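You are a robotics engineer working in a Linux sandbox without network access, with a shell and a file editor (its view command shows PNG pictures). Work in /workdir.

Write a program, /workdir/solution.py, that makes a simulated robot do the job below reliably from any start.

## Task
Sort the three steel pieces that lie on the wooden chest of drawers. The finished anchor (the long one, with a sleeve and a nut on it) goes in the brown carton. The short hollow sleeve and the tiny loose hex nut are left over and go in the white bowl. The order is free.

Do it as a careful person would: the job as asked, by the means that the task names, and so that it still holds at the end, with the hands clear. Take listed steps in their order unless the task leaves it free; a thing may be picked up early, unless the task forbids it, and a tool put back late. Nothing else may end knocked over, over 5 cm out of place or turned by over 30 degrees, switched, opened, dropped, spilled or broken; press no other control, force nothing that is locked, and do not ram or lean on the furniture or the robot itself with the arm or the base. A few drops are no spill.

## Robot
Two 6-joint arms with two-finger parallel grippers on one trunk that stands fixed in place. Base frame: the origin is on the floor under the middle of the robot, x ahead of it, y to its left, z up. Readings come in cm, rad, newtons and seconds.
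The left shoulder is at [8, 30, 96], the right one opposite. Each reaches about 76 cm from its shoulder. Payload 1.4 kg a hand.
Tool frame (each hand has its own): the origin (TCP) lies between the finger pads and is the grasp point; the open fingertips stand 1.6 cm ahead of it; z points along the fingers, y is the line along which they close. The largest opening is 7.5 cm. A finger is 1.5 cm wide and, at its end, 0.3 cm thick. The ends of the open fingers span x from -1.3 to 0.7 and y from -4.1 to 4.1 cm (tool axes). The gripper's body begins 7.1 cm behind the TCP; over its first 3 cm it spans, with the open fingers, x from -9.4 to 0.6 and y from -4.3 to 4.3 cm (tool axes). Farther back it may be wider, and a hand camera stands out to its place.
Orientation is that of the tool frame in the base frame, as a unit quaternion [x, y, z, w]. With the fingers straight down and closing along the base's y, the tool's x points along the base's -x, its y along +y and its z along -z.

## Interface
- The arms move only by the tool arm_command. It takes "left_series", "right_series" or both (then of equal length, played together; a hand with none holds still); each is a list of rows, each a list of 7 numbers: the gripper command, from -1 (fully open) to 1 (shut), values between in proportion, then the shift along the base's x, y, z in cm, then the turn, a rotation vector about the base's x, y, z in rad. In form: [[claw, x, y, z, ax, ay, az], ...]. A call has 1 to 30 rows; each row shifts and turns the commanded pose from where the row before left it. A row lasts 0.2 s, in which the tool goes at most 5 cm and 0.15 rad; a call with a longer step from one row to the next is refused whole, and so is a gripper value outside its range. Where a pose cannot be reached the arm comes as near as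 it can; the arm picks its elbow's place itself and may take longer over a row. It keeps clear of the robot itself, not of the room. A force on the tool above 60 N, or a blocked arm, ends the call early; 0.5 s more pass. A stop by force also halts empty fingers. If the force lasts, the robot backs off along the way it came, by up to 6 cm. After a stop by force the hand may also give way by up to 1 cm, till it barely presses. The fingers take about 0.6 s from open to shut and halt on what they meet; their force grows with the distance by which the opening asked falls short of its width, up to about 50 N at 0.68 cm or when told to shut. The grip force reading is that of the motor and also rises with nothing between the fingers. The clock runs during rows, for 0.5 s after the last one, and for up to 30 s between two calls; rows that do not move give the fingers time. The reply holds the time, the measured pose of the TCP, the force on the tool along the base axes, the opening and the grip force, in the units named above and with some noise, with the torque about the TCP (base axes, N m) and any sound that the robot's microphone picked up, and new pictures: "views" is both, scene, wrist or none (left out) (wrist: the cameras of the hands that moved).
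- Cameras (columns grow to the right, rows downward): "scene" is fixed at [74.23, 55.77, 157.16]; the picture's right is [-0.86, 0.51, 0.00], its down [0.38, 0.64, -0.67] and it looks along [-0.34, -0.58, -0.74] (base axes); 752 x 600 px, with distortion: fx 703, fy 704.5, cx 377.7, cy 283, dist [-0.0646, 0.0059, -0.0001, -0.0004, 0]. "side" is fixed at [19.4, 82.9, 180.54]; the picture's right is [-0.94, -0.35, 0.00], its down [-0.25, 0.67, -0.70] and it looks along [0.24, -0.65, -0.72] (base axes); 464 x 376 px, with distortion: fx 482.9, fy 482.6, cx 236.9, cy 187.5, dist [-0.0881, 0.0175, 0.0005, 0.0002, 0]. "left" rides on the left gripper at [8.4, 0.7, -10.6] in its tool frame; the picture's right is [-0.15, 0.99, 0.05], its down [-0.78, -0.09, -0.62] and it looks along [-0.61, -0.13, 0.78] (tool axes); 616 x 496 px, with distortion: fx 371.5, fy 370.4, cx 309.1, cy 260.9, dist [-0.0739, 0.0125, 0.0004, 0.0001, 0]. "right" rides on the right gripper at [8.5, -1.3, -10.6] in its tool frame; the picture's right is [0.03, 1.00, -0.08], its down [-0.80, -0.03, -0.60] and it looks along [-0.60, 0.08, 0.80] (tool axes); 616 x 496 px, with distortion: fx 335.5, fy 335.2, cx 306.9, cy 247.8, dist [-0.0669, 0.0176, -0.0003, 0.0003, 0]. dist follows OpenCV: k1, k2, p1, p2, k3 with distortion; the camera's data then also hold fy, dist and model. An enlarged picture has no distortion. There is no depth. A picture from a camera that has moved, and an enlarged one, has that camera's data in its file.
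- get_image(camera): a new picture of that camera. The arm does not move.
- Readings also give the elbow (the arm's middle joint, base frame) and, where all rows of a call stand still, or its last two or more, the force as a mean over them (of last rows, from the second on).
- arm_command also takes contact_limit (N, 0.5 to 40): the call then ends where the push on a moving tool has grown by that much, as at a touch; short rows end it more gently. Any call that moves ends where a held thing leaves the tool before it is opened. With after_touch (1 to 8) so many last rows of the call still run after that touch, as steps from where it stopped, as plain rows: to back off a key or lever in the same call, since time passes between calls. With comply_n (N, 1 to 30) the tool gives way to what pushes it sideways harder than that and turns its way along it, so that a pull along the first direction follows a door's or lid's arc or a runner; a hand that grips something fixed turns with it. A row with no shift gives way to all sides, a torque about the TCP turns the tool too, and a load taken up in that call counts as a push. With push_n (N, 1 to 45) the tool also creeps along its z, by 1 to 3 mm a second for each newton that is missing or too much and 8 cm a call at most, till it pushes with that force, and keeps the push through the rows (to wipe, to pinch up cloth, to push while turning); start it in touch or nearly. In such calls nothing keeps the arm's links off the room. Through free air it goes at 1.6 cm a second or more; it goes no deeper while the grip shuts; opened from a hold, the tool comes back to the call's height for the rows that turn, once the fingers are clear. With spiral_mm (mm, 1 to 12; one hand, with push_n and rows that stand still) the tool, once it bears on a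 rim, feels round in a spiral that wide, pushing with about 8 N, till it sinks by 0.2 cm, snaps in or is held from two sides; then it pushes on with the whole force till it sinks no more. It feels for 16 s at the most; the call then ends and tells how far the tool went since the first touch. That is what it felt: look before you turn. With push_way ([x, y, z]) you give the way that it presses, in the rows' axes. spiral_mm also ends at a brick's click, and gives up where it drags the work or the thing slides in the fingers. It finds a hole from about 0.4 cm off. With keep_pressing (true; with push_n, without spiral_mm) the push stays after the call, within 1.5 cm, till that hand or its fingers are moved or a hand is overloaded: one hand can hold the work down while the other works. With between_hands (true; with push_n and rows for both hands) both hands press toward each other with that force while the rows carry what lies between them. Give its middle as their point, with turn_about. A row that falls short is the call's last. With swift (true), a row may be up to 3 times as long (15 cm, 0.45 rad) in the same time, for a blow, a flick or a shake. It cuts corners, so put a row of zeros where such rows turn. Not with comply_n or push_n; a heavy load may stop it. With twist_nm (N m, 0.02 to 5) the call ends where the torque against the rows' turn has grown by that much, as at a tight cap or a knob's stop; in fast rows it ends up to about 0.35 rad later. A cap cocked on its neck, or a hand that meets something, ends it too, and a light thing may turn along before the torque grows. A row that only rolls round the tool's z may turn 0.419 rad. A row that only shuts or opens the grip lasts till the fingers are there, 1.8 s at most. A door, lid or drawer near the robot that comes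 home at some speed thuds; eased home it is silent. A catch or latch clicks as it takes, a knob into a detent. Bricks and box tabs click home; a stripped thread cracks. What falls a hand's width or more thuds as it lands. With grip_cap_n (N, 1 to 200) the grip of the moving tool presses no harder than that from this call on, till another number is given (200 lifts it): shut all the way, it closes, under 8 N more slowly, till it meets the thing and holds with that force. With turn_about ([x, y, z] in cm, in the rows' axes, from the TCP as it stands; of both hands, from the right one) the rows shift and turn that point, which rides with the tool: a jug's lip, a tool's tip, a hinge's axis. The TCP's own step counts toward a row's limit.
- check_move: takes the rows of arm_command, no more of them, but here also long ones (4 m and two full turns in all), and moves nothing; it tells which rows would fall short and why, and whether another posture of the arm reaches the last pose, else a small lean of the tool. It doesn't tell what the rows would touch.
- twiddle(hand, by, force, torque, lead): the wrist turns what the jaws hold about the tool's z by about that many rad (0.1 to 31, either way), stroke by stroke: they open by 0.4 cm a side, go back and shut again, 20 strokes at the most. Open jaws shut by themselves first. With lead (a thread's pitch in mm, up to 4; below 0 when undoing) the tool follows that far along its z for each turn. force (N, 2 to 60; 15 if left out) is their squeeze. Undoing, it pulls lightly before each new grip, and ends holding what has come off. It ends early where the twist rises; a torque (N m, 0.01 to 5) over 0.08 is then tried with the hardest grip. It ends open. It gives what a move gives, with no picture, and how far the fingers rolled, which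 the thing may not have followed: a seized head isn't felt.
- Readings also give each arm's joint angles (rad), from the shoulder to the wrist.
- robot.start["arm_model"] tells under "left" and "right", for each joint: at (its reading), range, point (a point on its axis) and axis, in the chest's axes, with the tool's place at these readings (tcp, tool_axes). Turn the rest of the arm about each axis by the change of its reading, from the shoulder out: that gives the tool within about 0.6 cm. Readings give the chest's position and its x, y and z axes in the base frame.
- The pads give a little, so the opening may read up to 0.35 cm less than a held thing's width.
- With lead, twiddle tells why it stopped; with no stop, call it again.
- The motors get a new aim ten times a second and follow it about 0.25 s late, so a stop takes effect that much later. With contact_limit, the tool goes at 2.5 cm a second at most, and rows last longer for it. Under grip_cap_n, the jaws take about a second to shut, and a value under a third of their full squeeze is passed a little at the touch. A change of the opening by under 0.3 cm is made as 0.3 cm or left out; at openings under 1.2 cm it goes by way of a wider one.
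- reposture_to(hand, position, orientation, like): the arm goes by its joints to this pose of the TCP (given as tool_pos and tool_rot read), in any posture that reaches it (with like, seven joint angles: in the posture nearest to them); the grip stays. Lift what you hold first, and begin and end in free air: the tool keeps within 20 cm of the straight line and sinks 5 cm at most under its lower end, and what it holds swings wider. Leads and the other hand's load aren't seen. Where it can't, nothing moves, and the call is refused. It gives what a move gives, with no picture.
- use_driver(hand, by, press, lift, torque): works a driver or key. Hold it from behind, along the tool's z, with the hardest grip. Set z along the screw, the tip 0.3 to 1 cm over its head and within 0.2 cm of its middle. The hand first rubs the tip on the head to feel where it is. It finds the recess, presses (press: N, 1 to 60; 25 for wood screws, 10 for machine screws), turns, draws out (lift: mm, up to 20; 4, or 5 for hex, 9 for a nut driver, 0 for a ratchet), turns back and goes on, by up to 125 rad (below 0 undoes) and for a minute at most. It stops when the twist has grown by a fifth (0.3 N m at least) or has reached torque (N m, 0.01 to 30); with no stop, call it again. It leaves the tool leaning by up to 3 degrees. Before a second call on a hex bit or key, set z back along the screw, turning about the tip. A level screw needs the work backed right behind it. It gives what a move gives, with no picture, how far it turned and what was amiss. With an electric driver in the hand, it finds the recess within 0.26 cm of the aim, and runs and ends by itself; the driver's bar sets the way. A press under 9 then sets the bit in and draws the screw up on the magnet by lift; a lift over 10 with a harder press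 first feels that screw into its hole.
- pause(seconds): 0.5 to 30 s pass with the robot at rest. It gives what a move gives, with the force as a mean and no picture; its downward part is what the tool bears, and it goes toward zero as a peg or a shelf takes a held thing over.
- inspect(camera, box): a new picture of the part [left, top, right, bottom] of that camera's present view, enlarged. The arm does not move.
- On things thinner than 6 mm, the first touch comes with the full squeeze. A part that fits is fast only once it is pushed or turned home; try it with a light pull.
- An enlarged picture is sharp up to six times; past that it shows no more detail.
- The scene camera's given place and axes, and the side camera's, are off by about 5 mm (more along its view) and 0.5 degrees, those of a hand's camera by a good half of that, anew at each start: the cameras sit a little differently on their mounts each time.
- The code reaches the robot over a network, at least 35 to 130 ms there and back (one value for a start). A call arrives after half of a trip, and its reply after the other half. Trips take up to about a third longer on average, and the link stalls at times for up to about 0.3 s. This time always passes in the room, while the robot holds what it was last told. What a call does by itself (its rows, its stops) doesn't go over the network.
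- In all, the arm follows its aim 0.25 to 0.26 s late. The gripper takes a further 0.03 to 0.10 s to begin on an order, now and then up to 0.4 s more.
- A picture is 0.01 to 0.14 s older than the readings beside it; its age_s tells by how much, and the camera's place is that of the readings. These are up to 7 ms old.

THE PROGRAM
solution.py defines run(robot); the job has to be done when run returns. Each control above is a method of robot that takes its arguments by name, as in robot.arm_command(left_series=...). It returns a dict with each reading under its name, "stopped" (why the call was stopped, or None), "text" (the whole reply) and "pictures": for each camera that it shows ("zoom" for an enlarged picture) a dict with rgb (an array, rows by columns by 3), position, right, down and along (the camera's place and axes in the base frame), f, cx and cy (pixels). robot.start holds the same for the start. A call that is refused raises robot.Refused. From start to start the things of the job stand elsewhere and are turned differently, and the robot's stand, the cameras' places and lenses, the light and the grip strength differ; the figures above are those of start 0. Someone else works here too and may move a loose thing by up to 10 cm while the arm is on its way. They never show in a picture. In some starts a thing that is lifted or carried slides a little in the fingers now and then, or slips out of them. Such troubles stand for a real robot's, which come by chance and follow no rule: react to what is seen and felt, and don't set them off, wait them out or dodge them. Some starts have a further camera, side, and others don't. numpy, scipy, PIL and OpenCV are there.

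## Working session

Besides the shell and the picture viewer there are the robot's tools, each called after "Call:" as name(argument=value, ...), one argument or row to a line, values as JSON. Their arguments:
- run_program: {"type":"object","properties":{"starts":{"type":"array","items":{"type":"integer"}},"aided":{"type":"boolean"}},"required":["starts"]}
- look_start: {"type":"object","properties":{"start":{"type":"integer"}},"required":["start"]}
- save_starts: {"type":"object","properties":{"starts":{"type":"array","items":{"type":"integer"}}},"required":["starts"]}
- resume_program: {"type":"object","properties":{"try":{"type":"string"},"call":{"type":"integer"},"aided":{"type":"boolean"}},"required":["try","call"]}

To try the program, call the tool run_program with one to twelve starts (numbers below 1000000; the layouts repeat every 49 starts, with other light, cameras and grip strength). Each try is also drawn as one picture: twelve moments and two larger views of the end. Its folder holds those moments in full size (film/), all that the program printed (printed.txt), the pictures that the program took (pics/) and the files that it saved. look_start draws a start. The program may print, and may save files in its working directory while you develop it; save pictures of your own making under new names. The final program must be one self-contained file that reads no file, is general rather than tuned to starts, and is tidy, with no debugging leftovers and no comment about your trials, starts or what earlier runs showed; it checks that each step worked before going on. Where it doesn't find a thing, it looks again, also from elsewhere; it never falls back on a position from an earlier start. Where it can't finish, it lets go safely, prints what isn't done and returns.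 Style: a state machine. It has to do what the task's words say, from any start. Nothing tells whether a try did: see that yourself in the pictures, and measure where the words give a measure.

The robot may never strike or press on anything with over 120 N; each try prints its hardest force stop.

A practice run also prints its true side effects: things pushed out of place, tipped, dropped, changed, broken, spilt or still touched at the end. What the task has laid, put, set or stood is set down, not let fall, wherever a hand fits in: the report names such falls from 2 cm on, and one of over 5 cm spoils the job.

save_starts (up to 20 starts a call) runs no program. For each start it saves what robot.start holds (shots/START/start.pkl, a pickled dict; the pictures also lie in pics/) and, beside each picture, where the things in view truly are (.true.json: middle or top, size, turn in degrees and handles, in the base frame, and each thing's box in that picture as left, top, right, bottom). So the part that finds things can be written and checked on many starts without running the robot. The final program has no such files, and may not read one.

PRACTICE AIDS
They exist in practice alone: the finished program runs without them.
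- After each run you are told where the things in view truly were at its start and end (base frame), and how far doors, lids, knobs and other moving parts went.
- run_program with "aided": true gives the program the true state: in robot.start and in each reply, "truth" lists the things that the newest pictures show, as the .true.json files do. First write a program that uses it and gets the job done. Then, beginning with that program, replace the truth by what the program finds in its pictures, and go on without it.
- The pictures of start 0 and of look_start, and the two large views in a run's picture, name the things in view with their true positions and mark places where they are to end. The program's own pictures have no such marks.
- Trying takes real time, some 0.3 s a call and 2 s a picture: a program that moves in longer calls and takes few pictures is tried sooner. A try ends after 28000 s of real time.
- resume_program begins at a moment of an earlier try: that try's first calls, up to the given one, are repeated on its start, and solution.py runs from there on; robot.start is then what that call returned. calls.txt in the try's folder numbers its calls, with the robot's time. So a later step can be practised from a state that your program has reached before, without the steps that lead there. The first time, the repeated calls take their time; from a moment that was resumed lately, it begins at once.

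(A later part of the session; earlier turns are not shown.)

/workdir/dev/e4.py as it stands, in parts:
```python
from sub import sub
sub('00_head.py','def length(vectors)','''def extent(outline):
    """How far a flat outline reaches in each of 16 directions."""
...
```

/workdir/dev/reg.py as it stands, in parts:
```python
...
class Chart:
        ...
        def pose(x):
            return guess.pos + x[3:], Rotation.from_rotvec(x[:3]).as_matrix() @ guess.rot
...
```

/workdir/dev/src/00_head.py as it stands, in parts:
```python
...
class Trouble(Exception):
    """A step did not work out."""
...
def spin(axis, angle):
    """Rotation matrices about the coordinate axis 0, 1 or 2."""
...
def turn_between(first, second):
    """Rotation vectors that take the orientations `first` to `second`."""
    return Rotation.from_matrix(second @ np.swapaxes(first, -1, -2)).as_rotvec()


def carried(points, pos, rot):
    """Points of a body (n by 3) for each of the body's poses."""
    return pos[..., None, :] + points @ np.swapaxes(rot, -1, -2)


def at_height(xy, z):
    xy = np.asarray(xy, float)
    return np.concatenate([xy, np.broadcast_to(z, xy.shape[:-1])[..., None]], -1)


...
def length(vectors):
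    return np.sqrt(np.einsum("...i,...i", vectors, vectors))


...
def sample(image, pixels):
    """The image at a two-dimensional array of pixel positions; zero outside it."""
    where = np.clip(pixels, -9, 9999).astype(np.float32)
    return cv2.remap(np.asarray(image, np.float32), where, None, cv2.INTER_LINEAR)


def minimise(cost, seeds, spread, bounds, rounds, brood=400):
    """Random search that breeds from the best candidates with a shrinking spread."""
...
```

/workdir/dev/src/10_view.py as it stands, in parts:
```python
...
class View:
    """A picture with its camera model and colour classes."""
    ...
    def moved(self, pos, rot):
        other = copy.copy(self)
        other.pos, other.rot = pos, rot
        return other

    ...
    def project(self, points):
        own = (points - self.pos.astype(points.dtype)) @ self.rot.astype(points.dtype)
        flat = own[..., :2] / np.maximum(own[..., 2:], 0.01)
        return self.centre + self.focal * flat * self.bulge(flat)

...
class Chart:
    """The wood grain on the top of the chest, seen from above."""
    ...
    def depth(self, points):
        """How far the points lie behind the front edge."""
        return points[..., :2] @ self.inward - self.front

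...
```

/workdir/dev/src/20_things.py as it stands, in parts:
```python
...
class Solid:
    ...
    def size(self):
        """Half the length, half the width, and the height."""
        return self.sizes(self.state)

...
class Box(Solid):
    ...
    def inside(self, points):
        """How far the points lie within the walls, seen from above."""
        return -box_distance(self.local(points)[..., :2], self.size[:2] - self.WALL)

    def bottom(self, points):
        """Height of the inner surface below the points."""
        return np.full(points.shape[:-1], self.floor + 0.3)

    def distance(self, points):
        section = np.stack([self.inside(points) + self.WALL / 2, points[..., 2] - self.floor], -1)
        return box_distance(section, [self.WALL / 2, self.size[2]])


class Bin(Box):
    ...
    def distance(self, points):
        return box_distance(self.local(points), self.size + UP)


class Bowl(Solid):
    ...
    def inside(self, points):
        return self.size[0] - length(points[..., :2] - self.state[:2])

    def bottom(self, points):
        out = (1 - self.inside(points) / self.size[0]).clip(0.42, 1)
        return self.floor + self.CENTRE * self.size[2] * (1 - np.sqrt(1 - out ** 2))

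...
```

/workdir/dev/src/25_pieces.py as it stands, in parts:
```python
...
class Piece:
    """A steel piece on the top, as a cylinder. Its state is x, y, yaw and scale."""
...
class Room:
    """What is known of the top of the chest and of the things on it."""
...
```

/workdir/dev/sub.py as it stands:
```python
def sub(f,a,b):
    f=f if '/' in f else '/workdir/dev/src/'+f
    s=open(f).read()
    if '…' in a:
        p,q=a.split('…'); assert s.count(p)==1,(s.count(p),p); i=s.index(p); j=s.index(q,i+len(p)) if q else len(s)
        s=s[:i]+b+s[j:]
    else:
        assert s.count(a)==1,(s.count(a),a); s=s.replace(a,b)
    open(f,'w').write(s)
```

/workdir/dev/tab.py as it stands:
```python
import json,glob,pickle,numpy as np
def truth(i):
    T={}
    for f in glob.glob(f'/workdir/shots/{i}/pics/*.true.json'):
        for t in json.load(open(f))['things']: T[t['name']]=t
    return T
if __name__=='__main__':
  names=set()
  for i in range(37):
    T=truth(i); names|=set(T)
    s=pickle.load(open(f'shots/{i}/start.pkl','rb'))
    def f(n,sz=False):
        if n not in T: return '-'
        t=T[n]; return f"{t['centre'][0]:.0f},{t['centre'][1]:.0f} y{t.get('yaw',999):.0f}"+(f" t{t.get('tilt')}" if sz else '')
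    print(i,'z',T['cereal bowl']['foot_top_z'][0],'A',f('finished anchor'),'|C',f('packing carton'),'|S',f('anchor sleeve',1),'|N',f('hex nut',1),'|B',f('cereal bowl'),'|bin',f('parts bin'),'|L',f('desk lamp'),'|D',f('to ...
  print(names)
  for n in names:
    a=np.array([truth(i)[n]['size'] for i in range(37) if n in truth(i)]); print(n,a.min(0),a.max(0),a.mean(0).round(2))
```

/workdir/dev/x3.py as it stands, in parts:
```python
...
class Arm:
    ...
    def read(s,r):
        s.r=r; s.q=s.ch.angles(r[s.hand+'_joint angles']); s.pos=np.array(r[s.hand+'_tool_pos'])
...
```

```bash
cd /workdir/dev; cat > src/30_arm.py <<'E'
# ---------------------------------------------------------------------------------------------
# The arms
# ---------------------------------------------------------------------------------------------

FULL_OPENING = 7.5
TIP = np.array([0.55, 0.0, 1.55])  # tool axes: between those corners of the fingers that lie lowest
ACROSS = np.array([0.0, 1.0, 0.0])
Load = namedtuple("Load", "beads radius")  # a held piece, as a row of spheres in the tool's axes


def attitude(heading, tilt, roll=0.0, lean=0.0):
    """The fingers point down, tilted toward the heading and leaning to its side."""
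    return spin(2, heading) @ spin(0, lean) @ spin(1, np.pi - tilt) @ spin(2, roll)


def hand_spheres():
    """Rows of x, y, z (tool axes, shut), radius, and the share of the opening that adds to y."""
    spheres = [(-4.4, 0, -12, 3, 0), (-4.4, 0, -16.6, 3, 0)]
    spheres += [(x, 0, -12, 1, 0) for x in (1, 3.5, 6)]
    spheres += [(x, 0, -8.2, 1.2, 0) for x in (-0.5, -8.3)]
    for side in (-1, 1):
        spheres += [(x, side * 3.3, -8.2, 1.2, 0) for x in (-0.5, -3.1, -5.7, -8.3)]
        for back in (0, 0.7, 1.5, 2.4, 3.4, 4.5, 5.7, 7):
            radius = 0.18 + 0.135 * back
            spheres.append((0.6 - radius, side * radius, 1.42 - back, radius, side / 2))
            spheres.append((-0.4 - 1.2 * back, side * radius / 2, 1.42 - back,
                            0.1 + radius / 2, side / 2))
    return np.array(spheres)


class Chain:
    """Kinematics of an arm, with joint angles that count from the arm standing straight up."""

    USED = [0, 1, 3, 4, 5, 6]

    def __init__(self, start, hand):
        model, chest = start["arm_model"][hand], np.array(start["chest position"])
        point = np.array(model["point"])[self.USED] + chest
        axis = np.array(model["axis"])[self.USED]
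        tcp, rot = np.array(model["tcp"]) + chest, np.array(model["tool_axes"]).T
        self.base = at_height(point[0, :2], point[1, 2])
        self.offset = length(point[1] - self.base)
        self.links = (length(point[2] - point[1]), length(point[3] - point[2]),
                      length(np.cross(point[4] - point[3], axis[4])))
        wrist = point[5] + axis[5] * ((point[4] - point[5]) @ axis[5])
        self.tool = (tcp - wrist) @ rot
        self.bias = np.zeros(6)
        self.zero, self.at = self.inverse(tcp, rot), np.array(model["at"])[self.USED]
        plane = spin(2, self.zero[0]) @ spin(1, self.zero[1:4].sum())
        own_axes = np.array([UP, plane[:, 1], plane[:, 1], plane[:, 1], plane[:, 0], rot[:, 2]])
        self.sign = np.sign((own_axes * axis).sum(1))
        ends = np.array([self.angles(end) for end in np.transpose(model["range"])])
        self.low, self.high = ends.min(0) + 0.07, ends.max(0) - 0.07
        self.low[2] = 0.36  # the elbow stays bent

    def angles(self, reading):
        return self.zero + self.sign * (np.array(reading)[self.USED] - self.at)

    @staticmethod
    def wrist_angles(turn, rot):
        """The pitch of the last link and the angles of the two joints behind it."""
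        own = spin(2, -turn) @ rot
        return (np.arctan2(own[..., 0, 2], own[..., 2, 2]) % (2 * np.pi),
                -np.arcsin(own[..., 1, 2].clip(-1, 1)), np.arctan2(own[..., 1, 0], own[..., 1, 1]))

    def inverse(self, pos, rot):
        """Joint angles for poses of the TCP. Out of reach, the elbow's angle is negative."""
        wrist = pos - rot @ self.tool - self.base
        turn = np.arctan2(wrist[..., 1], wrist[..., 0])
        pitch, swing, roll = self.wrist_angles(turn, rot)
        upper, fore, last = self.links
        out = length(wrist[..., :2]) - self.offset - last * np.sin(pitch)
        up = wrist[..., 2] - last * np.cos(pitch)
        cosine = (out ** 2 + up ** 2 - upper ** 2 - fore ** 2) / (2 * upper * fore)
        elbow = np.arccos(cosine.clip(-1, 1)) - 2 * (cosine - 1).clip(0, 0.5)
        shoulder = np.arctan2(out, up) - np.angle(upper + fore * np.exp(1j * elbow))
        angles = turn, shoulder, elbow, pitch - shoulder - elbow, swing, roll
        return np.stack(angles, -1) - self.bias

    def frames(self, joints):
        """The joints' places from shoulder to wrist, and the axes of the last link and the tool."""
        joints = joints + self.bias
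        turn = spin(2, joints[..., 0])
        places = [self.base + self.offset * turn[..., 0]]
        for index, link in enumerate(self.links):
            axes = turn @ spin(1, joints[..., 1:index + 2].sum(-1))
            places.append(places[-1] + link * axes[..., 2])
        return places, axes, axes @ spin(0, joints[..., 4]) @ spin(2, joints[..., 5])

    def forward(self, joints):
        places, _, rot = self.frames(joints)
        return places[-1] + rot @ self.tool, rot

    def tip(self, joints):
        pos, rot = self.forward(joints)
        return pos + rot @ TIP

    def strain(self, joints):
        """How far the joints lie outside their comfortable ranges."""
        return np.maximum(self.low - joints, joints - self.high).clip(0).sum(-1)

    def adjust(self, joints, pos, rot):
        """Offsets the wrist's joints and shifts the base so that the joints give this pose."""
        pitch, swing, roll = self.wrist_angles(joints[0], rot)
        self.bias = np.r_[0, 0, 0, pitch - joints[1:4].sum(), swing - joints[4], roll - joints[5]]
        self.base = self.base + pos - self.forward(joints)[0]


class Arm:
    """One arm. `nominal` gives poses as the robot reads them, `chain` as they are on the chart."""

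    def __init__(self, robot, hand):
        self.robot, self.hand = robot, hand
        self.nominal, self.chain = Chain(robot.start, hand), Chain(robot.start, hand)
        self.reply, self.opening, self.load = robot.start, FULL_OPENING, None
        self.aim = self.joints
        view = View(robot.start["pictures"][hand])
        rot = Rotation.from_quat(self.reading("tool_rot")).as_matrix()
        self.eye, self.eye_rot = (view.pos - self.reading("tool_pos")) @ rot, rot.T @ view.rot
        self.spheres = np.vstack([hand_spheres(), [*(self.eye - 1.2 * self.eye_rot[:, 2]), 2, 0]])

    def reading(self, name):
        return self.reply[f"{self.hand}_{name}"]

    @property
    def joints(self):
        return self.nominal.angles(self.reading("joint angles"))

    @property
    def tip(self):
        return self.chain.tip(self.joints)

    @property
    def holding(self):
        return self.opening == 0 and 0.15 < self.reading("grip_width") < 2.2

    def hull(self, joints, opening, load=None):
        """Centres and radii of spheres that stand for the arm, the hand and its load."""
        (_, elbow, bend, wrist), axes, rot = self.chain.frames(joints)
        spheres = self.spheres
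        if load is not None:
            spheres = np.vstack([spheres, [(*bead, load.radius, 0) for bead in load.beads]])
        own = spheres[:, :3] + np.multiply.outer(opening, spheres[:, 4:] * ACROSS)
        links = [bend + share * (elbow - bend) for share in (0, 0.3, 0.6)]
        motor = [wrist - ahead * axes[..., 0] for ahead in (3, 7)]
        centres = carried(own + self.chain.tool, wrist, rot), np.stack(links + motor, -2)
        return np.concatenate(centres, -2), np.r_[spheres[:, 3], 4.5, 3.5, 3.5, 3.4, 3.4]

    def picture(self):
        pos, rot = self.chain.forward(self.joints)
        view = View(self.robot.get_image(camera=self.hand)["pictures"][self.hand])
        return view.moved(pos + rot @ self.eye, rot @ self.eye_rot)

    def calibrate(self, view):
        """Takes the camera's pose in the view as true for the present joint angles."""
        rot = view.rot @ self.eye_rot.T
        self.chain.adjust(self.joints, view.pos - rot @ self.eye, rot)

    def calibrate_eye(self, views):
        """Corrects the camera's place on the hand by where the open fingertips show."""
        red = np.max([view.log[..., 0] for view in views], 0)  # only the fingers are dark in all
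        tips = TIP + np.outer([-1, 1], ACROSS) * (self.reading("grip_width") / 2 + 0.19)
        seen = []
        for pixel in views[0].moved(self.eye, self.eye_rot).project(tips):
            grid = pixel + np.dstack(np.meshgrid(*[np.arange(-28, 28, 0.25)] * 2))
            window = sample(red, grid)
            dark, bright = np.percentile(window[-16:], 10), np.percentile(window[:100], 25)
            _, labels = cv2.connectedComponents((window < (dark + bright) / 2).astype(np.uint8))
            finger = grid[labels == labels[-1, window[-1].argmin()]]
            top = finger[:, 1].min()
            seen.append([finger[finger[:, 1] < top + 3, 0].mean(), top])
        fit = least_squares(
            lambda eye: (views[0].moved(eye, self.eye_rot).project(tips) - seen).ravel(), self.eye)
        if abs(fit.fun).max() < 2 and length(fit.x - self.eye) < 1.6:
            self.eye = fit.x

    def command(self, steps):
        grip = np.full(len(steps), 1 - 2 * self.opening / FULL_OPENING)
        self.reply = self.robot.arm_command(**{f"{self.hand}_series": np.c_[grip, steps].tolist()})
        if self.reply["stopped"] or "out of reach" in self.reply["text"]:
            self.aim = self.joints
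            raise Trouble(f"the {self.hand} arm stopped: {self.reply['stopped'] or 'out of reach'}")

    def move(self, *goals, pace=2.5):
        """Goes through the postures, by at most `pace` in a row."""
        path = [self.aim]
        for goal in goals:
            pos, rot = self.nominal.forward(np.linspace(path[-1], goal, 11))
            shift, turn = length(np.diff(pos, axis=0)), length(turn_between(rot[:-1], rot[1:]))
            rows = 1 + int(10 * max(shift.max() / pace, turn.max() / 0.1))
            path += list(np.linspace(path[-1], goal, rows + 1)[1:])
        pos, rot = self.nominal.forward(np.array(path))
        steps = np.c_[np.diff(pos, axis=0), turn_between(rot[:-1], rot[1:])]
        for first in range(0, len(steps), 30):
            self.command(steps[first:first + 30])
        self.aim = path[-1]

    def set_opening(self, opening):
        self.opening = opening
        self.command(np.zeros((3, 6)))

    def settle(self, goal):
        """Makes up for the distance by which the soft joints stay short of the goal."""
        for _ in range(2):
            if length(self.tip - self.chain.tip(goal)) > 0.2:
                self.move(self.aim + (goal - self.joints).clip(-0.02, 0.02))

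    def feel(self, origin, goal, step):
        """Creeps from one posture toward another. Tells whether it ended on a touch."""
        start, way = self.chain.tip(origin), self.chain.tip(goal) - self.chain.tip(origin)
        total = length(way)
        done, held_back = (self.tip - start) @ way / total, -1.7  # friction alone takes up this much
        for _ in range(int(2 * total / step) + 10):
            if done > total - 0.15 or held_back > 0.5:
                break
            asked = min(step, total - done)
            self.move(self.aim + origin + (goal - origin) * (done + asked) / total - self.joints)
            gained = (self.tip - start) @ way / total - done
            done += gained
            held_back = 0 if gained > 0.7 * asked else held_back + asked - gained
        return held_back > 0.5


E
cat > src/40_plan.py <<'E'
# ---------------------------------------------------------------------------------------------
# Planning
# ---------------------------------------------------------------------------------------------

class Plan:
    """A choice of some numbers, within their LIMITS, that has the least cost."""

    def __init__(self, arm, room):
        self.arm, self.room = arm, room
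        self.choice, self.cost = np.mean(self.LIMITS, 1), np.inf
        self.improve()

    def improve(self):
        """Chooses anew, unless the present choice is nearly as good."""
        low, high = np.transpose(self.LIMITS)
        seeds = np.random.default_rng(0).triangular(low, (low + high) / 2, high, (1500, len(low)))
        choice, cost = minimise(self.costs, np.vstack([self.choice, seeds]), (high - low) / 8,
                                (low, high), 14, 300)
        self.cost = self.costs(self.choice[None])[0]
        if cost < self.cost - 0.3:
            self.choice, self.cost = choice, cost


class Grasp(Plan):
    """How the fingers come down astride a piece, with their tips on the top."""

    Choice = namedtuple("Choice", "heading tilt lean along opening back aside")
    LIMITS = Choice((-1.9, 1.9), (0.05, 0.75), (-0.12, 0.12), (-0.6, 0.6), (2.6, 5.0), (-0.2, 1.4),
                    (-1.0, 1.0))
    NEAR, HOVER = 2.0, 6.5

    def __init__(self, arm, room, piece, tilt):
        self.piece, self.wanted_tilt = piece, tilt
        super().__init__(arm, room)

    @property
    def opening(self):
        return self.Choice(*self.choice).opening

    def postures(self, choices, rise):
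        choice = self.Choice(*choices.T)
        turn = spin(2, choice.heading)
        rot = attitude(choice.heading, choice.tilt, lean=choice.lean)
        slant = max(rise - self.NEAR, 0)
        offset = np.stack([-0.25 - slant * choice.back, slant * choice.aside,
                           rise + abs(choice.lean) * choice.opening / 2], -1)
        spot = self.piece.centre + np.outer(choice.along, self.piece.size[0] * self.piece.axis)
        tip = at_height(spot[:, :2], self.piece.floor) + (turn @ offset[..., None])[..., 0]
        return self.arm.chain.inverse(tip - rot @ TIP, rot)

    def posture(self, rise):
        """The joint angles with the fingertips that far above the top."""
        return self.postures(self.choice[None], rise)[0]

    def costs(self, choices):
        choice, total = self.Choice(*choices.T), 0
        for rise, extra in ((self.HOVER, 1.5), (3.0, 0.4), (0.0, 0.2)):
            joints = self.postures(choices, rise)
            total += 4 * self.room.crowding(*self.arm.hull(joints, choice.opening), extra)
            total += 100 * self.arm.chain.strain(joints)
        askew = spin(2, choice.heading)[..., 1] @ self.piece.axis
        return (total + 6 * askew ** 2 + 30 * askew ** 6 + 60 * choice.lean ** 2
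                + 8 * (choice.tilt - self.wanted_tilt) ** 2 + 3 * choice.along ** 2
                + 0.3 * (choice.opening - 4) ** 2 + (choice.back - 0.6) ** 2 + choice.aside ** 2
                + 0.5 * joints[:, 4] ** 2 + 0.3 * joints[:, 5] ** 2)

    def load(self, joints):
        """The piece as it lies in the fingers once they have shut in this posture."""
        pos, rot = self.arm.chain.forward(joints)
        centre, axis = np.array([self.piece.centre - pos, self.piece.axis]) @ rot * (1 - ACROSS)
        half_length, radius = self.piece.size
        reach = max(half_length - radius / 2, 0) * axis / length(axis)
        return Load(np.linspace(centre - reach, centre + reach, 5), radius)


class SetDown(Plan):
    """How a load is lowered into a container, from just above the level of its rim."""

    Choice = namedtuple("Choice", "x y rise heading tilt roll slant_x slant_y raised_tilt")
    LIMITS = Choice((-4, 4), (-4, 4), (-2, 4), (-1.9, 1.9), (0.0, 1.2), (-1.6, 1.6), (-1.2, 0.8),
                    (-1.0, 1.0), (-0.15, 0.3))
    OPENING = 2.6

    def __init__(self, arm, room, container, load):
        self.container, self.load = container, load
        super().__init__(arm, room)

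    def postures(self, choices):
        """The postures above the rim and at the bottom, and the load's beads at the bottom."""
        choice, container = self.Choice(*choices.T), self.container
        rot = attitude(choice.heading, choice.tilt, choice.roll)
        raised = attitude(choice.heading, choice.tilt + choice.raised_tilt, choice.roll)
        centre = self.load.beads.mean(0)
        corners = [(x, side * self.OPENING / 2, TIP[2]) for x in (-0.55, 0.55) for side in (-1, 1)]
        spot = container.pos + at_height(choices[:, :2], 0)
        beads = carried(self.load.beads - centre, spot, rot)
        underside = np.hstack([beads - self.load.radius * UP, carried(corners - centre, spot, rot)])
        rise = (container.bottom(underside) - underside[..., 2]).max(1) + choice.rise.clip(0)
        climb = (container.floor + container.size[2] + 2.5 - underside[..., 2].min(1) - rise).clip(1)
        low = spot + np.outer(rise, UP)
        high = low + climb[:, None] * at_height(np.c_[choice.slant_x, choice.slant_y], 1)
        return (self.arm.chain.inverse(high - raised @ centre, raised),
                self.arm.chain.inverse(low - rot @ centre, rot), beads + rise[:, None, None] * UP)

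    def ends(self):
        above, below, _ = self.postures(self.choice[None])
        return above[0], below[0]

    def fall(self, joints):
        """How far the middle of the load would fall from these postures."""
        pos, rot = self.arm.chain.forward(joints)
        height = (pos + rot @ self.load.beads.mean(0))[..., 2]
        return height - self.load.radius - self.container.bottom(self.container.pos)

    def costs(self, choices):
        choice = self.Choice(*choices.T)
        above, below, beads = self.postures(choices)
        joints = np.linspace(above, below, 4)
        crowding = self.room.crowding(*self.arm.hull(joints, self.OPENING, self.load), 0.5).max(0)
        astray = (1 + self.load.radius - self.container.inside(beads).min(1)).clip(0)
        fall = self.fall(below).clip(0)
        return (2 * crowding + 20 * crowding ** 2 + 10 * astray ** 2 + 0.5 * fall + 0.5 * fall ** 2
                + 100 * self.arm.chain.strain(joints).sum(0) + 0.1 * (choice.x ** 2 + choice.y ** 2)
                + 0.5 * (choice.slant_x ** 2 + choice.slant_y ** 2) + 3 * choice.raised_tilt ** 2
                + 0.5 * below[:, 4] ** 2 + 0.3 * below[:, 5] ** 2)


def route(arm, room, goal):
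    """Postures that lead the arm to the goal, clear of all things and with its load over the top."""
    start = arm.joints
    middle = (start + goal) / 2

    def costs(vias):
        joints = np.concatenate([np.linspace(start, vias, 9), np.linspace(vias, goal, 9)[1:]])
        tips = arm.chain.tip(joints)
        risk = room.crowding(*arm.hull(joints[1:-1], arm.opening, arm.load), 1.5)
        risk += (room.chart.height + 2 - tips[1:-1, :, 2]).clip(0)
        if arm.load is not None:
            risk += 0.1 * (4 - room.chart.depth(tips[1:-1])).clip(0)
        detour = length(np.diff(tips, axis=0)).sum(0) - length(tips[-1] - tips[0])
        return (10 * (risk.mean(0) + risk.max(0)) + 100 * arm.chain.strain(vias) + 0.05 * detour
                + 0.3 * length(vias - middle) ** 2)

    if costs(middle[None])[0] < 0.3:
        return [goal]
    seeds = middle + np.vstack([np.zeros(6), np.random.default_rng(0).normal(0, 0.2, (200, 6))])
    via, _ = minimise(costs, seeds, np.full(6, 0.15), (arm.chain.low, arm.chain.high), 8, 80)
    return [via, goal]


E
cat > t_plan.py <<'E'
import glob,sys,time,pickle
exec(''.join(open(f).read() for f in sorted(glob.glob('/workdir/dev/src/[01234]*.py'))))
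from tab import truth
np.set_printoptions(suppress=True,linewidth=220,precision=2)
NAMES=dict(anchor='finished anchor',sleeve='anchor sleeve',nut='hex nut',carton='packing carton',bowl='cereal bowl',bin='parts bin')
class R: pass
def world(i):
    T=truth(i); r=R(); r.start=pickle.load(open(f'/workdir/shots/{i}/start.pkl','rb')); h=T['cereal bowl']['foot_top_z'][0]; s=h/86
    S=T['anchor sleeve']; yaw=np.radians(S['yaw']+90); ch=Chart([],h,2.0); ch.inward=spin(2,yaw)[:2,0]; ch.front=np.array(S['centre'][:2])@ch.inward-9.2*s
    room=Room(ch)
    for t in (room.bowl,room.bin,room.carton):
        x=T[NAMES[t.name]]; sz=np.array(x['size']); a=x['yaw']; t.floor=h
        if t is room.bin: sz=sz[[1,0,2]]; a+=90
        k=sz/[2,2,1]/t.nominal/s; t.state=np.array([*x['centre'][:2],np.radians(a),k[1],k[0]/k[1]-1,k[2]/k[1]-1])
    room.lamp.floor=h; room.lamp.state=np.array([*(np.array(S['centre'])+h/85*spin(2,yaw)@[27.8,-14.3,0])[:2],yaw,1,0,0])
    for f in (FORMS[3],FORMS[1],FORMS[0]):
        p=Piece.__new__(Piece); p.form=f; p.floor=h; p.rest=f.half_length if f.upright else f.radius; p.state=np.array([*T[NAMES[f.name]]['centre'][:2],yaw,s]); room.pieces[f.name]=p
    return r,room
def gaps(room,P,r): return ' '.join(f"{(t.name if hasattr(t,'name') else t.form.name)[:2]}{g:.1f}" for t in room.solids+list(room.pieces.values()) for g in [(t.distance(P)-r).min()] if g<t.MARGIN)
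if __name__=='__main__':
  for i in map(int,sys.argv[1:]):
    r,room=world(i)
    for n in ('nut','sleeve','anchor'):
        arm=Arm(r,'left' if n=='anchor' else 'right'); c=room.carton if n=='anchor' else room.bowl; t=time.time()
        far=length((c.pos-arm.chain.base)[:2]); tilt=np.interp(far,[52,66],[0.3,0.45 if n=='nut' else 0.62])
        g=Grasp(arm,room,room.pieces[n],tilt); t1=time.time(); C=g.Choice(*g.choice)
        a=gaps(room,*arm.hull(np.array([g.posture(k) for k in (0,2,4,6.5)]),g.opening)); del room.pieces[n]
        s=SetDown(arm,room,c,g.load(g.posture(0))); D=s.Choice(*s.choice); up,dn=s.ends()
        print(i,n[:2],f'G {g.cost:.1f} hd{np.degrees(C.heading):.0f} t{np.degrees(C.tilt):.0f} l{np.degrees(C.lean):.0f} w{C.opening:.1f} [{a}] far{far:.0f} S {s.cost:.1f} fall{s.fall(dn):.1f} hd{np.degrees(D.heading):.0f} t{np.degrees(D.tilt):.0f} r{np.degrees(D.roll):.0f} e{dn[2]:.2f} [{gaps(room,*arm.hull(np.linspace(up,dn,12),2.6,s.load))}]',f'{t1-t:.1f} {time.time()-t1:.1f}s' if i<2 else '')
E
(python t_plan.py 0 7 11 23 31 5 13 18 19 > o0.txt 2>&1 & python t_plan.py 1 2 25 32 36 30 17 3 > o1.txt 2>&1; wait; cat o0.txt o1.txt)
```

```text
0 nu G 0.1 hd0 t23 l0 w3.8 [] far66 S 0.4 fall0.2 hd27 t46 r1 e0.37 [] 0.6 0.7s
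0 sl G 0.0 hd6 t36 l0 w4.0 [] far66 S 0.7 fall0.4 hd25 t46 r-1 e0.36 [] 0.5 0.6s
0 an G 4.7 hd20 t41 l7 w3.6 [bi0.6] far59 S 4.3 fall2.0 hd38 t39 r1 e0.36 [ca0.8] 0.4 0.5s
7 nu G 0.1 hd37 t29 l-0 w4.0 [] far63 S 1.4 fall1.0 hd27 t44 r1 e0.36 [] 
7 sl G 0.0 hd4 t32 l-0 w4.0 [] far63 S 2.0 fall1.3 hd22 t43 r-0 e0.36 [bo1.1] 
7 an G 0.0 hd3 t35 l-0 w4.0 [] far69 S 8.3 fall3.3 hd0 t57 r-11 e0.36 [ca1.0] 
11 nu G 0.1 hd0 t23 l0 w3.8 [] far65 S 1.4 fall0.9 hd19 t47 r-5 e0.36 [] 
11 sl G 0.0 hd-4 t34 l-0 w4.0 [] far65 S 1.7 fall1.1 hd22 t45 r-0 e0.36 [bo1.2] 
11 an G 0.1 hd0 t23 l0 w3.8 [] far58 S 3.0 fall1.4 hd15 t36 r18 e0.39 [ca0.8] 
23 nu G 0.0 hd27 t22 l-1 w4.1 [] far56 S 0.0 fall0.0 hd26 t28 r-3 e0.82 [] 
23 sl G 0.3 hd-0 t28 l-1 w4.0 [] far56 S 0.0 fall0.0 hd26 t28 r-3 e0.82 [] 
23 an G 0.1 hd0 t23 l0 w3.8 [] far54 S 1.5 fall0.8 hd-5 t17 r4 e0.38 [ca0.9] 
31 nu G 0.1 hd0 t23 l0 w3.8 [] far66 S 1.4 fall1.0 hd29 t48 r1 e0.37 [] 
31 sl G 0.0 hd4 t35 l0 w4.0 [] far66 S 1.9 fall1.3 hd25 t47 r0 e0.37 [bo1.2] 
31 an G 1.7 hd-2 t38 l2 w3.6 [bi1.8] far48 S 1.6 fall0.9 hd-82 t20 r-12 e0.60 [] 
5 nu G 0.1 hd0 t23 l0 w3.8 [] far52 S 0.0 fall0.0 hd26 t24 r1 e0.90 [] 
5 sl G 0.5 hd-7 t26 l-1 w4.0 [] far52 S 0.0 fall0.0 hd25 t26 r2 e1.00 [] 
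5 an G 0.2 hd-5 t40 l1 w3.9 [] far64 S 6.6 fall2.8 hd5 t48 r22 e0.41 [ca0.8] 
13 nu G 0.1 hd0 t23 l0 w3.8 [] far59 S 0.0 fall0.0 hd24 t36 r-1 e0.65 [] 
13 sl G 0.1 hd-2 t29 l-0 w4.0 [] far59 S 0.1 fall0.1 hd27 t31 r5 e0.36 [] 
13 an G 0.1 hd0 t23 l0 w3.8 [] far53 S 1.2 fall0.4 hd41 t27 r-4 e0.37 [] 
18 nu G 0.1 hd0 t23 l0 w3.8 [] far60 S 0.0 fall0.0 hd24 t40 r0 e0.55 [] 
18 sl G 0.3 hd0 t23 l0 w3.8 [] far60 S 0.4 fall0.5 hd25 t37 r-3 e0.37 [] 
18 an G 0.3 hd0 t23 l0 w3.8 [] far64 S 2.7 fall1.3 hd-26 t51 r11 e0.38 [ca0.9] 
19 nu G 0.1 hd0 t23 l0 w3.8 [] far54 S 0.0 fall0.0 hd15 t32 r2 e1.19 [] 
19 sl G 0.7 hd-13 t34 l-1 w4.0 [] far54 S 0.0 fall0.0 hd13 t34 r1 e1.25 [] 
19 an G 0.1 hd-9 t35 l-0 w4.0 [] far69 S 4.2 fall1.8 hd-32 t51 r-2 e0.37 [ca0.8] 
1 nu G 0.1 hd0 t23 l0 w3.8 [] far50 S 0.0 fall0.0 hd21 t34 r2 e1.20 [] 0.6 0.7s
1 sl G 0.2 hd-6 t21 l-1 w4.0 [] far50 S 0.0 fall0.0 hd21 t21 r-1 e0.73 [] 0.5 0.6s
1 an G 0.2 hd0 t23 l0 w3.8 [] far60 S 6.5 fall2.7 hd4 t42 r-2 e0.37 [ca0.7] 0.4 0.5s
2 nu G 0.1 hd0 t23 l0 w3.8 [] far68 S 2.5 fall1.5 hd26 t52 r-3 e0.37 [] 
2 sl G 0.0 hd4 t36 l-0 w4.0 [] far68 S 3.2 fall1.7 hd29 t52 r0 e0.37 [] 
2 an G 0.3 hd0 t23 l0 w3.8 [] far63 S 4.5 fall2.1 hd24 t49 r15 e0.38 [ca0.7] 
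25 nu G 0.0 hd21 t26 l-0 w4.0 [] far72 S 19.9 fall4.9 hd34 t65 r18 e0.36 [bo0.7] 
25 sl G 0.0 hd-1 t35 l0 w4.0 [] far72 S 17.1 fall5.0 hd22 t64 r0 e0.37 [bo1.0] 
25 an G 0.0 hd-3 t35 l-0 w4.0 [] far70 S 9.5 fall3.6 hd-17 t59 r17 e0.37 [ca0.9] 
32 nu G 0.1 hd0 t23 l0 w3.8 [] far69 S 6.1 fall2.8 hd18 t57 r-2 e0.36 [] 
32 sl G 0.0 hd4 t36 l-0 w4.0 [] far69 S 7.4 fall3.0 hd17 t57 r-10 e0.36 [bo1.2] 
32 an G 0.1 hd3 t35 l-0 w4.0 [] far68 S 7.0 fall3.0 hd-7 t57 r-5 e0.36 [ca0.9] 
36 nu G 0.0 hd0 t23 l0 w3.8 [] far65 S 1.1 fall0.7 hd14 t51 r-1 e0.36 [] 
36 sl G 0.0 hd-5 t34 l-0 w4.0 [] far65 S 1.6 fall0.9 hd12 t50 r-9 e0.36 [] 
36 an G 0.0 hd-6 t32 l-0 w4.0 [] far63 S 2.0 fall1.2 hd-32 t46 r4 e0.36 [] 
30 nu G 0.0 hd0 t23 l0 w3.8 [] far60 S 0.0 fall0.0 hd18 t37 r-0 e0.47 [] 
30 sl G 0.1 hd-5 t31 l-0 w4.0 [] far60 S 0.2 fall0.1 hd16 t35 r-1 e0.37 [] 
30 an G 0.9 hd-0 t43 l3 w3.9 [bi1.9] far64 S 10.3 fall3.3 hd-3 t40 r-92 e0.37 [ca0.8] 
17 nu G 0.2 hd25 t26 l-0 w4.1 [] far54 S 0.0 fall0.0 hd24 t31 r-0 e0.93 [] 
17 sl G 0.2 hd-8 t23 l-1 w4.0 [] far54 S 0.0 fall0.0 hd22 t23 r-3 e0.57 [] 
17 an G 0.1 hd0 t23 l0 w3.8 [] far57 S 0.8 fall0.6 hd-2 t30 r7 e0.46 [] 
3 nu G 0.1 hd0 t23 l0 w3.8 [] far58 S 0.0 fall0.0 hd28 t37 r0 e0.59 [] 
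3 sl G 0.0 hd-3 t27 l-0 w4.0 [] far58 S 0.2 fall0.2 hd23 t34 r-4 e0.38 [] 
3 an G 0.1 hd0 t23 l0 w3.8 [] far60 S 3.4 fall1.3 hd8 t41 r26 e0.43 [ca0.8] 
```

```bash
cd /workdir/dev; cat > e5.py <<'E'
from sub import sub
sub('00_head.py','def minimise(…','''def minimise(cost, seeds, spread, bounds, rounds, brood):
    """Random search that breeds from the best candidates with a shrinking spread."""
    random = np.random.default_rng(0)
    pool, costs = seeds, cost(seeds)
    for shrink in np.geomspace(1, 0.06, rounds):
        best = np.argsort(costs)[:int(8 + 20 * shrink)]
        parent, ahead, behind = pool[random.choice(best, (3, brood))]
        scatter = shrink * spread * random.standard_normal(parent.shape)
        share = random.random((brood, 1)) ** 2
        young = np.clip(parent + share * scatter + 0.7 * (1 - share) * (ahead - behind), *bounds)
        pool, costs = np.concatenate([pool[best], young]), np.r_[costs[best], cost(young)]
    return pool[costs.argmin()], costs.min()


''')
sub('30_arm.py','self.low[2] = 0.36','self.low[2] = 0.2')
sub('40_plan.py','(low, high), 14, 300)','(low, high), 25, 200)')
sub('40_plan.py','''        self.choice, self.cost = np.mean(self.LIMITS, 1), np.inf
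        self.improve()

    def improve(self):
        """Chooses anew, unless the present choice is nearly as good."""''','''        self.choice, self.cost = np.mean(self.LIMITS, 1), np.inf
        self.improve(0)

    def improve(self, gain=0.3):
        """Chooses anew, if that lowers the cost by the gain."""''')
sub('40_plan.py','self.cost - 0.3:','self.cost - gain:')
E
python e5.py; (python t_plan.py 0 7 11 31 5 19 > o0.txt 2>&1 & python t_plan.py 1 2 25 32 30 3 > o1.txt 2>&1; wait; cat o0.txt o1.txt | grep -v 'fall0.[0-5]');  (python t_fit.py 0 > o0.txt 2>&1 & python t_fit.py 1 > o1.txt 2>&1; wait; cat o0.txt o1.txt | grep -v '^   ' | cut -d'|' -f5)
```

```text
0 an G 4.7 hd21 t41 l7 w3.7 [bi0.6] far59 S 3.2 fall0.6 hd19 t30 r1 e0.20 [ca0.6] 0.5 0.5s
7 nu G 0.1 hd37 t30 l-0 w4.0 [] far63 S 1.0 fall0.8 hd25 t42 r1 e0.20 [] 
7 sl G 0.0 hd4 t32 l-0 w4.0 [] far63 S 1.4 fall0.8 hd24 t46 r-1 e0.21 [] 
7 an G 0.0 hd3 t35 l-0 w4.0 [] far69 S 7.3 fall3.1 hd2 t57 r-10 e0.20 [ca0.9] 
11 nu G 0.0 hd9 t25 l0 w4.0 [] far65 S 1.0 fall0.7 hd24 t44 r-0 e0.21 [] 
11 sl G 0.0 hd-4 t34 l0 w4.0 [] far65 S 1.3 fall1.0 hd25 t43 r-0 e0.20 [] 
11 an G 0.0 hd-6 t25 l-0 w4.0 [] far58 S 2.6 fall1.2 hd25 t39 r28 e0.21 [ca0.9] 
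31 nu G 0.0 hd22 t26 l0 w4.0 [] far66 S 1.0 fall0.7 hd25 t45 r-0 e0.20 [] 
31 sl G 0.0 hd4 t35 l0 w4.0 [] far66 S 1.5 fall1.1 hd24 t45 r-0 e0.20 [] 
31 an G 1.7 hd-2 t38 l2 w3.6 [bi1.9] far48 S 1.8 fall1.2 hd-56 t15 r20 e0.70 [] 
5 an G 0.2 hd-5 t40 l1 w3.9 [] far64 S 6.2 fall2.5 hd9 t37 r-62 e0.20 [ca0.8] 
19 nu G 0.0 hd3 t18 l0 w4.0 [] far54 S 0.0 fall-0.0 hd13 t25 r0 e0.93 [] 
19 an G 0.1 hd-9 t35 l-0 w4.0 [] far69 S 4.1 fall1.7 hd-29 t49 r-2 e0.21 [bi1.7 ca0.8] 
1 nu G 0.0 hd16 t18 l0 w4.0 [] far50 S 0.0 fall-0.0 hd19 t33 r0 e1.16 [] 0.7 0.8s
1 an G 0.0 hd-5 t28 l-0 w4.0 [] far60 S 6.7 fall2.6 hd4 t32 r-75 e0.20 [ca0.9] 0.5 0.6s
2 nu G 0.0 hd25 t26 l0 w4.0 [] far68 S 1.8 fall1.2 hd26 t51 r0 e0.20 [] 
2 sl G 0.0 hd4 t36 l-0 w4.0 [] far68 S 2.3 fall1.4 hd27 t50 r-0 e0.20 [] 
2 an G 0.0 hd3 t32 l-0 w4.0 [] far63 S 4.0 fall1.7 hd28 t46 r-8 e0.21 [ca0.8] 
25 nu G 0.0 hd21 t26 l0 w4.0 [] far72 S 26.2 fall1.1 hd-5 t48 r78 e0.40 [bo-0.8] 
25 sl G 0.0 hd-1 t35 l0 w4.0 [] far72 S 15.5 fall4.7 hd20 t64 r-4 e0.20 [bo1.0] 
25 an G 0.0 hd-3 t35 l-0 w4.0 [] far70 S 8.4 fall3.4 hd-18 t58 r15 e0.20 [ca1.0] 
32 nu G 0.0 hd16 t26 l-0 w4.0 [] far69 S 4.5 fall2.3 hd14 t56 r-9 e0.20 [bo1.2] 
32 sl G 0.0 hd4 t36 l0 w4.0 [] far69 S 5.6 fall2.6 hd16 t56 r-9 e0.20 [bo1.2] 
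32 an G 0.1 hd3 t35 l-0 w4.0 [] far68 S 5.7 fall2.5 hd-2 t56 r-13 e0.20 [ca0.9] 
30 an G 0.9 hd-0 t43 l3 w3.9 [bi1.9] far64 S 9.5 fall3.3 hd-3 t38 r-92 e0.20 [ca0.9] 
3 nu G 0.0 hd24 t21 l-0 w4.0 [] far58 S 0.0 fall-0.0 hd25 t38 r-0 e0.60 [] 
3 an G 0.0 hd-4 t27 l-0 w4.0 [] far60 S 3.8 fall1.9 hd17 t43 r24 e0.22 [ca0.9] 
 la [ 1. -1.] -1.7 [2.4, 2.0, 1.8, 1.0] False 1.6 0.1 0.5
 la [ 0.4 -0.1] -0.7 [1.6, 1.5, 2.0, 0.9] False 1.6 0.2 0.5
 la [-0.4  0.4] -1.1 [2.7, 1.3, 2.5, 1.8] False 1.7 0.2 0.5
 la [-0.4 -0.8] -0.1 [2.9, 1.8, 1.0, 1.6] False 1.7 0.2 0.5
 la [-0.7 -0. ] -0.4 [2.2, 1.5, 1.3, 1.6] False 1.6 0.2 0.5
 la [-0.2 -0.7] -1.2 [2.5, 2.1, 1.5, 1.9] False 1.7 0.2 0.5
 la [ 0.8 -1.2] 0.3 [2.8, 1.7, 2.1, 1.9] False 1.6 0.2 0.5
 la [-0.1  0.5] -0.4 [3.3, 2.1, 2.0, 1.7] False 1.6 0.3 0.5
 la [-0.6  0.1] -1.1 [1.8, 1.0, 1.8, 1.2] False 1.7 0.2 0.5
 la [-0.2  0.3] -0.5 [1.7, 1.3, 2.1, 1.0] False 1.6 0.2 0.5
 la [ 0.4 -0.5] -0.6 [2.6, 1.4, 2.4, 1.5] False 1.6 0.3 0.5
 la [-1.  -0.3] -0.1 [1.4, 1.9, 1.5, 0.8] False 1.6 0.3 0.5
```

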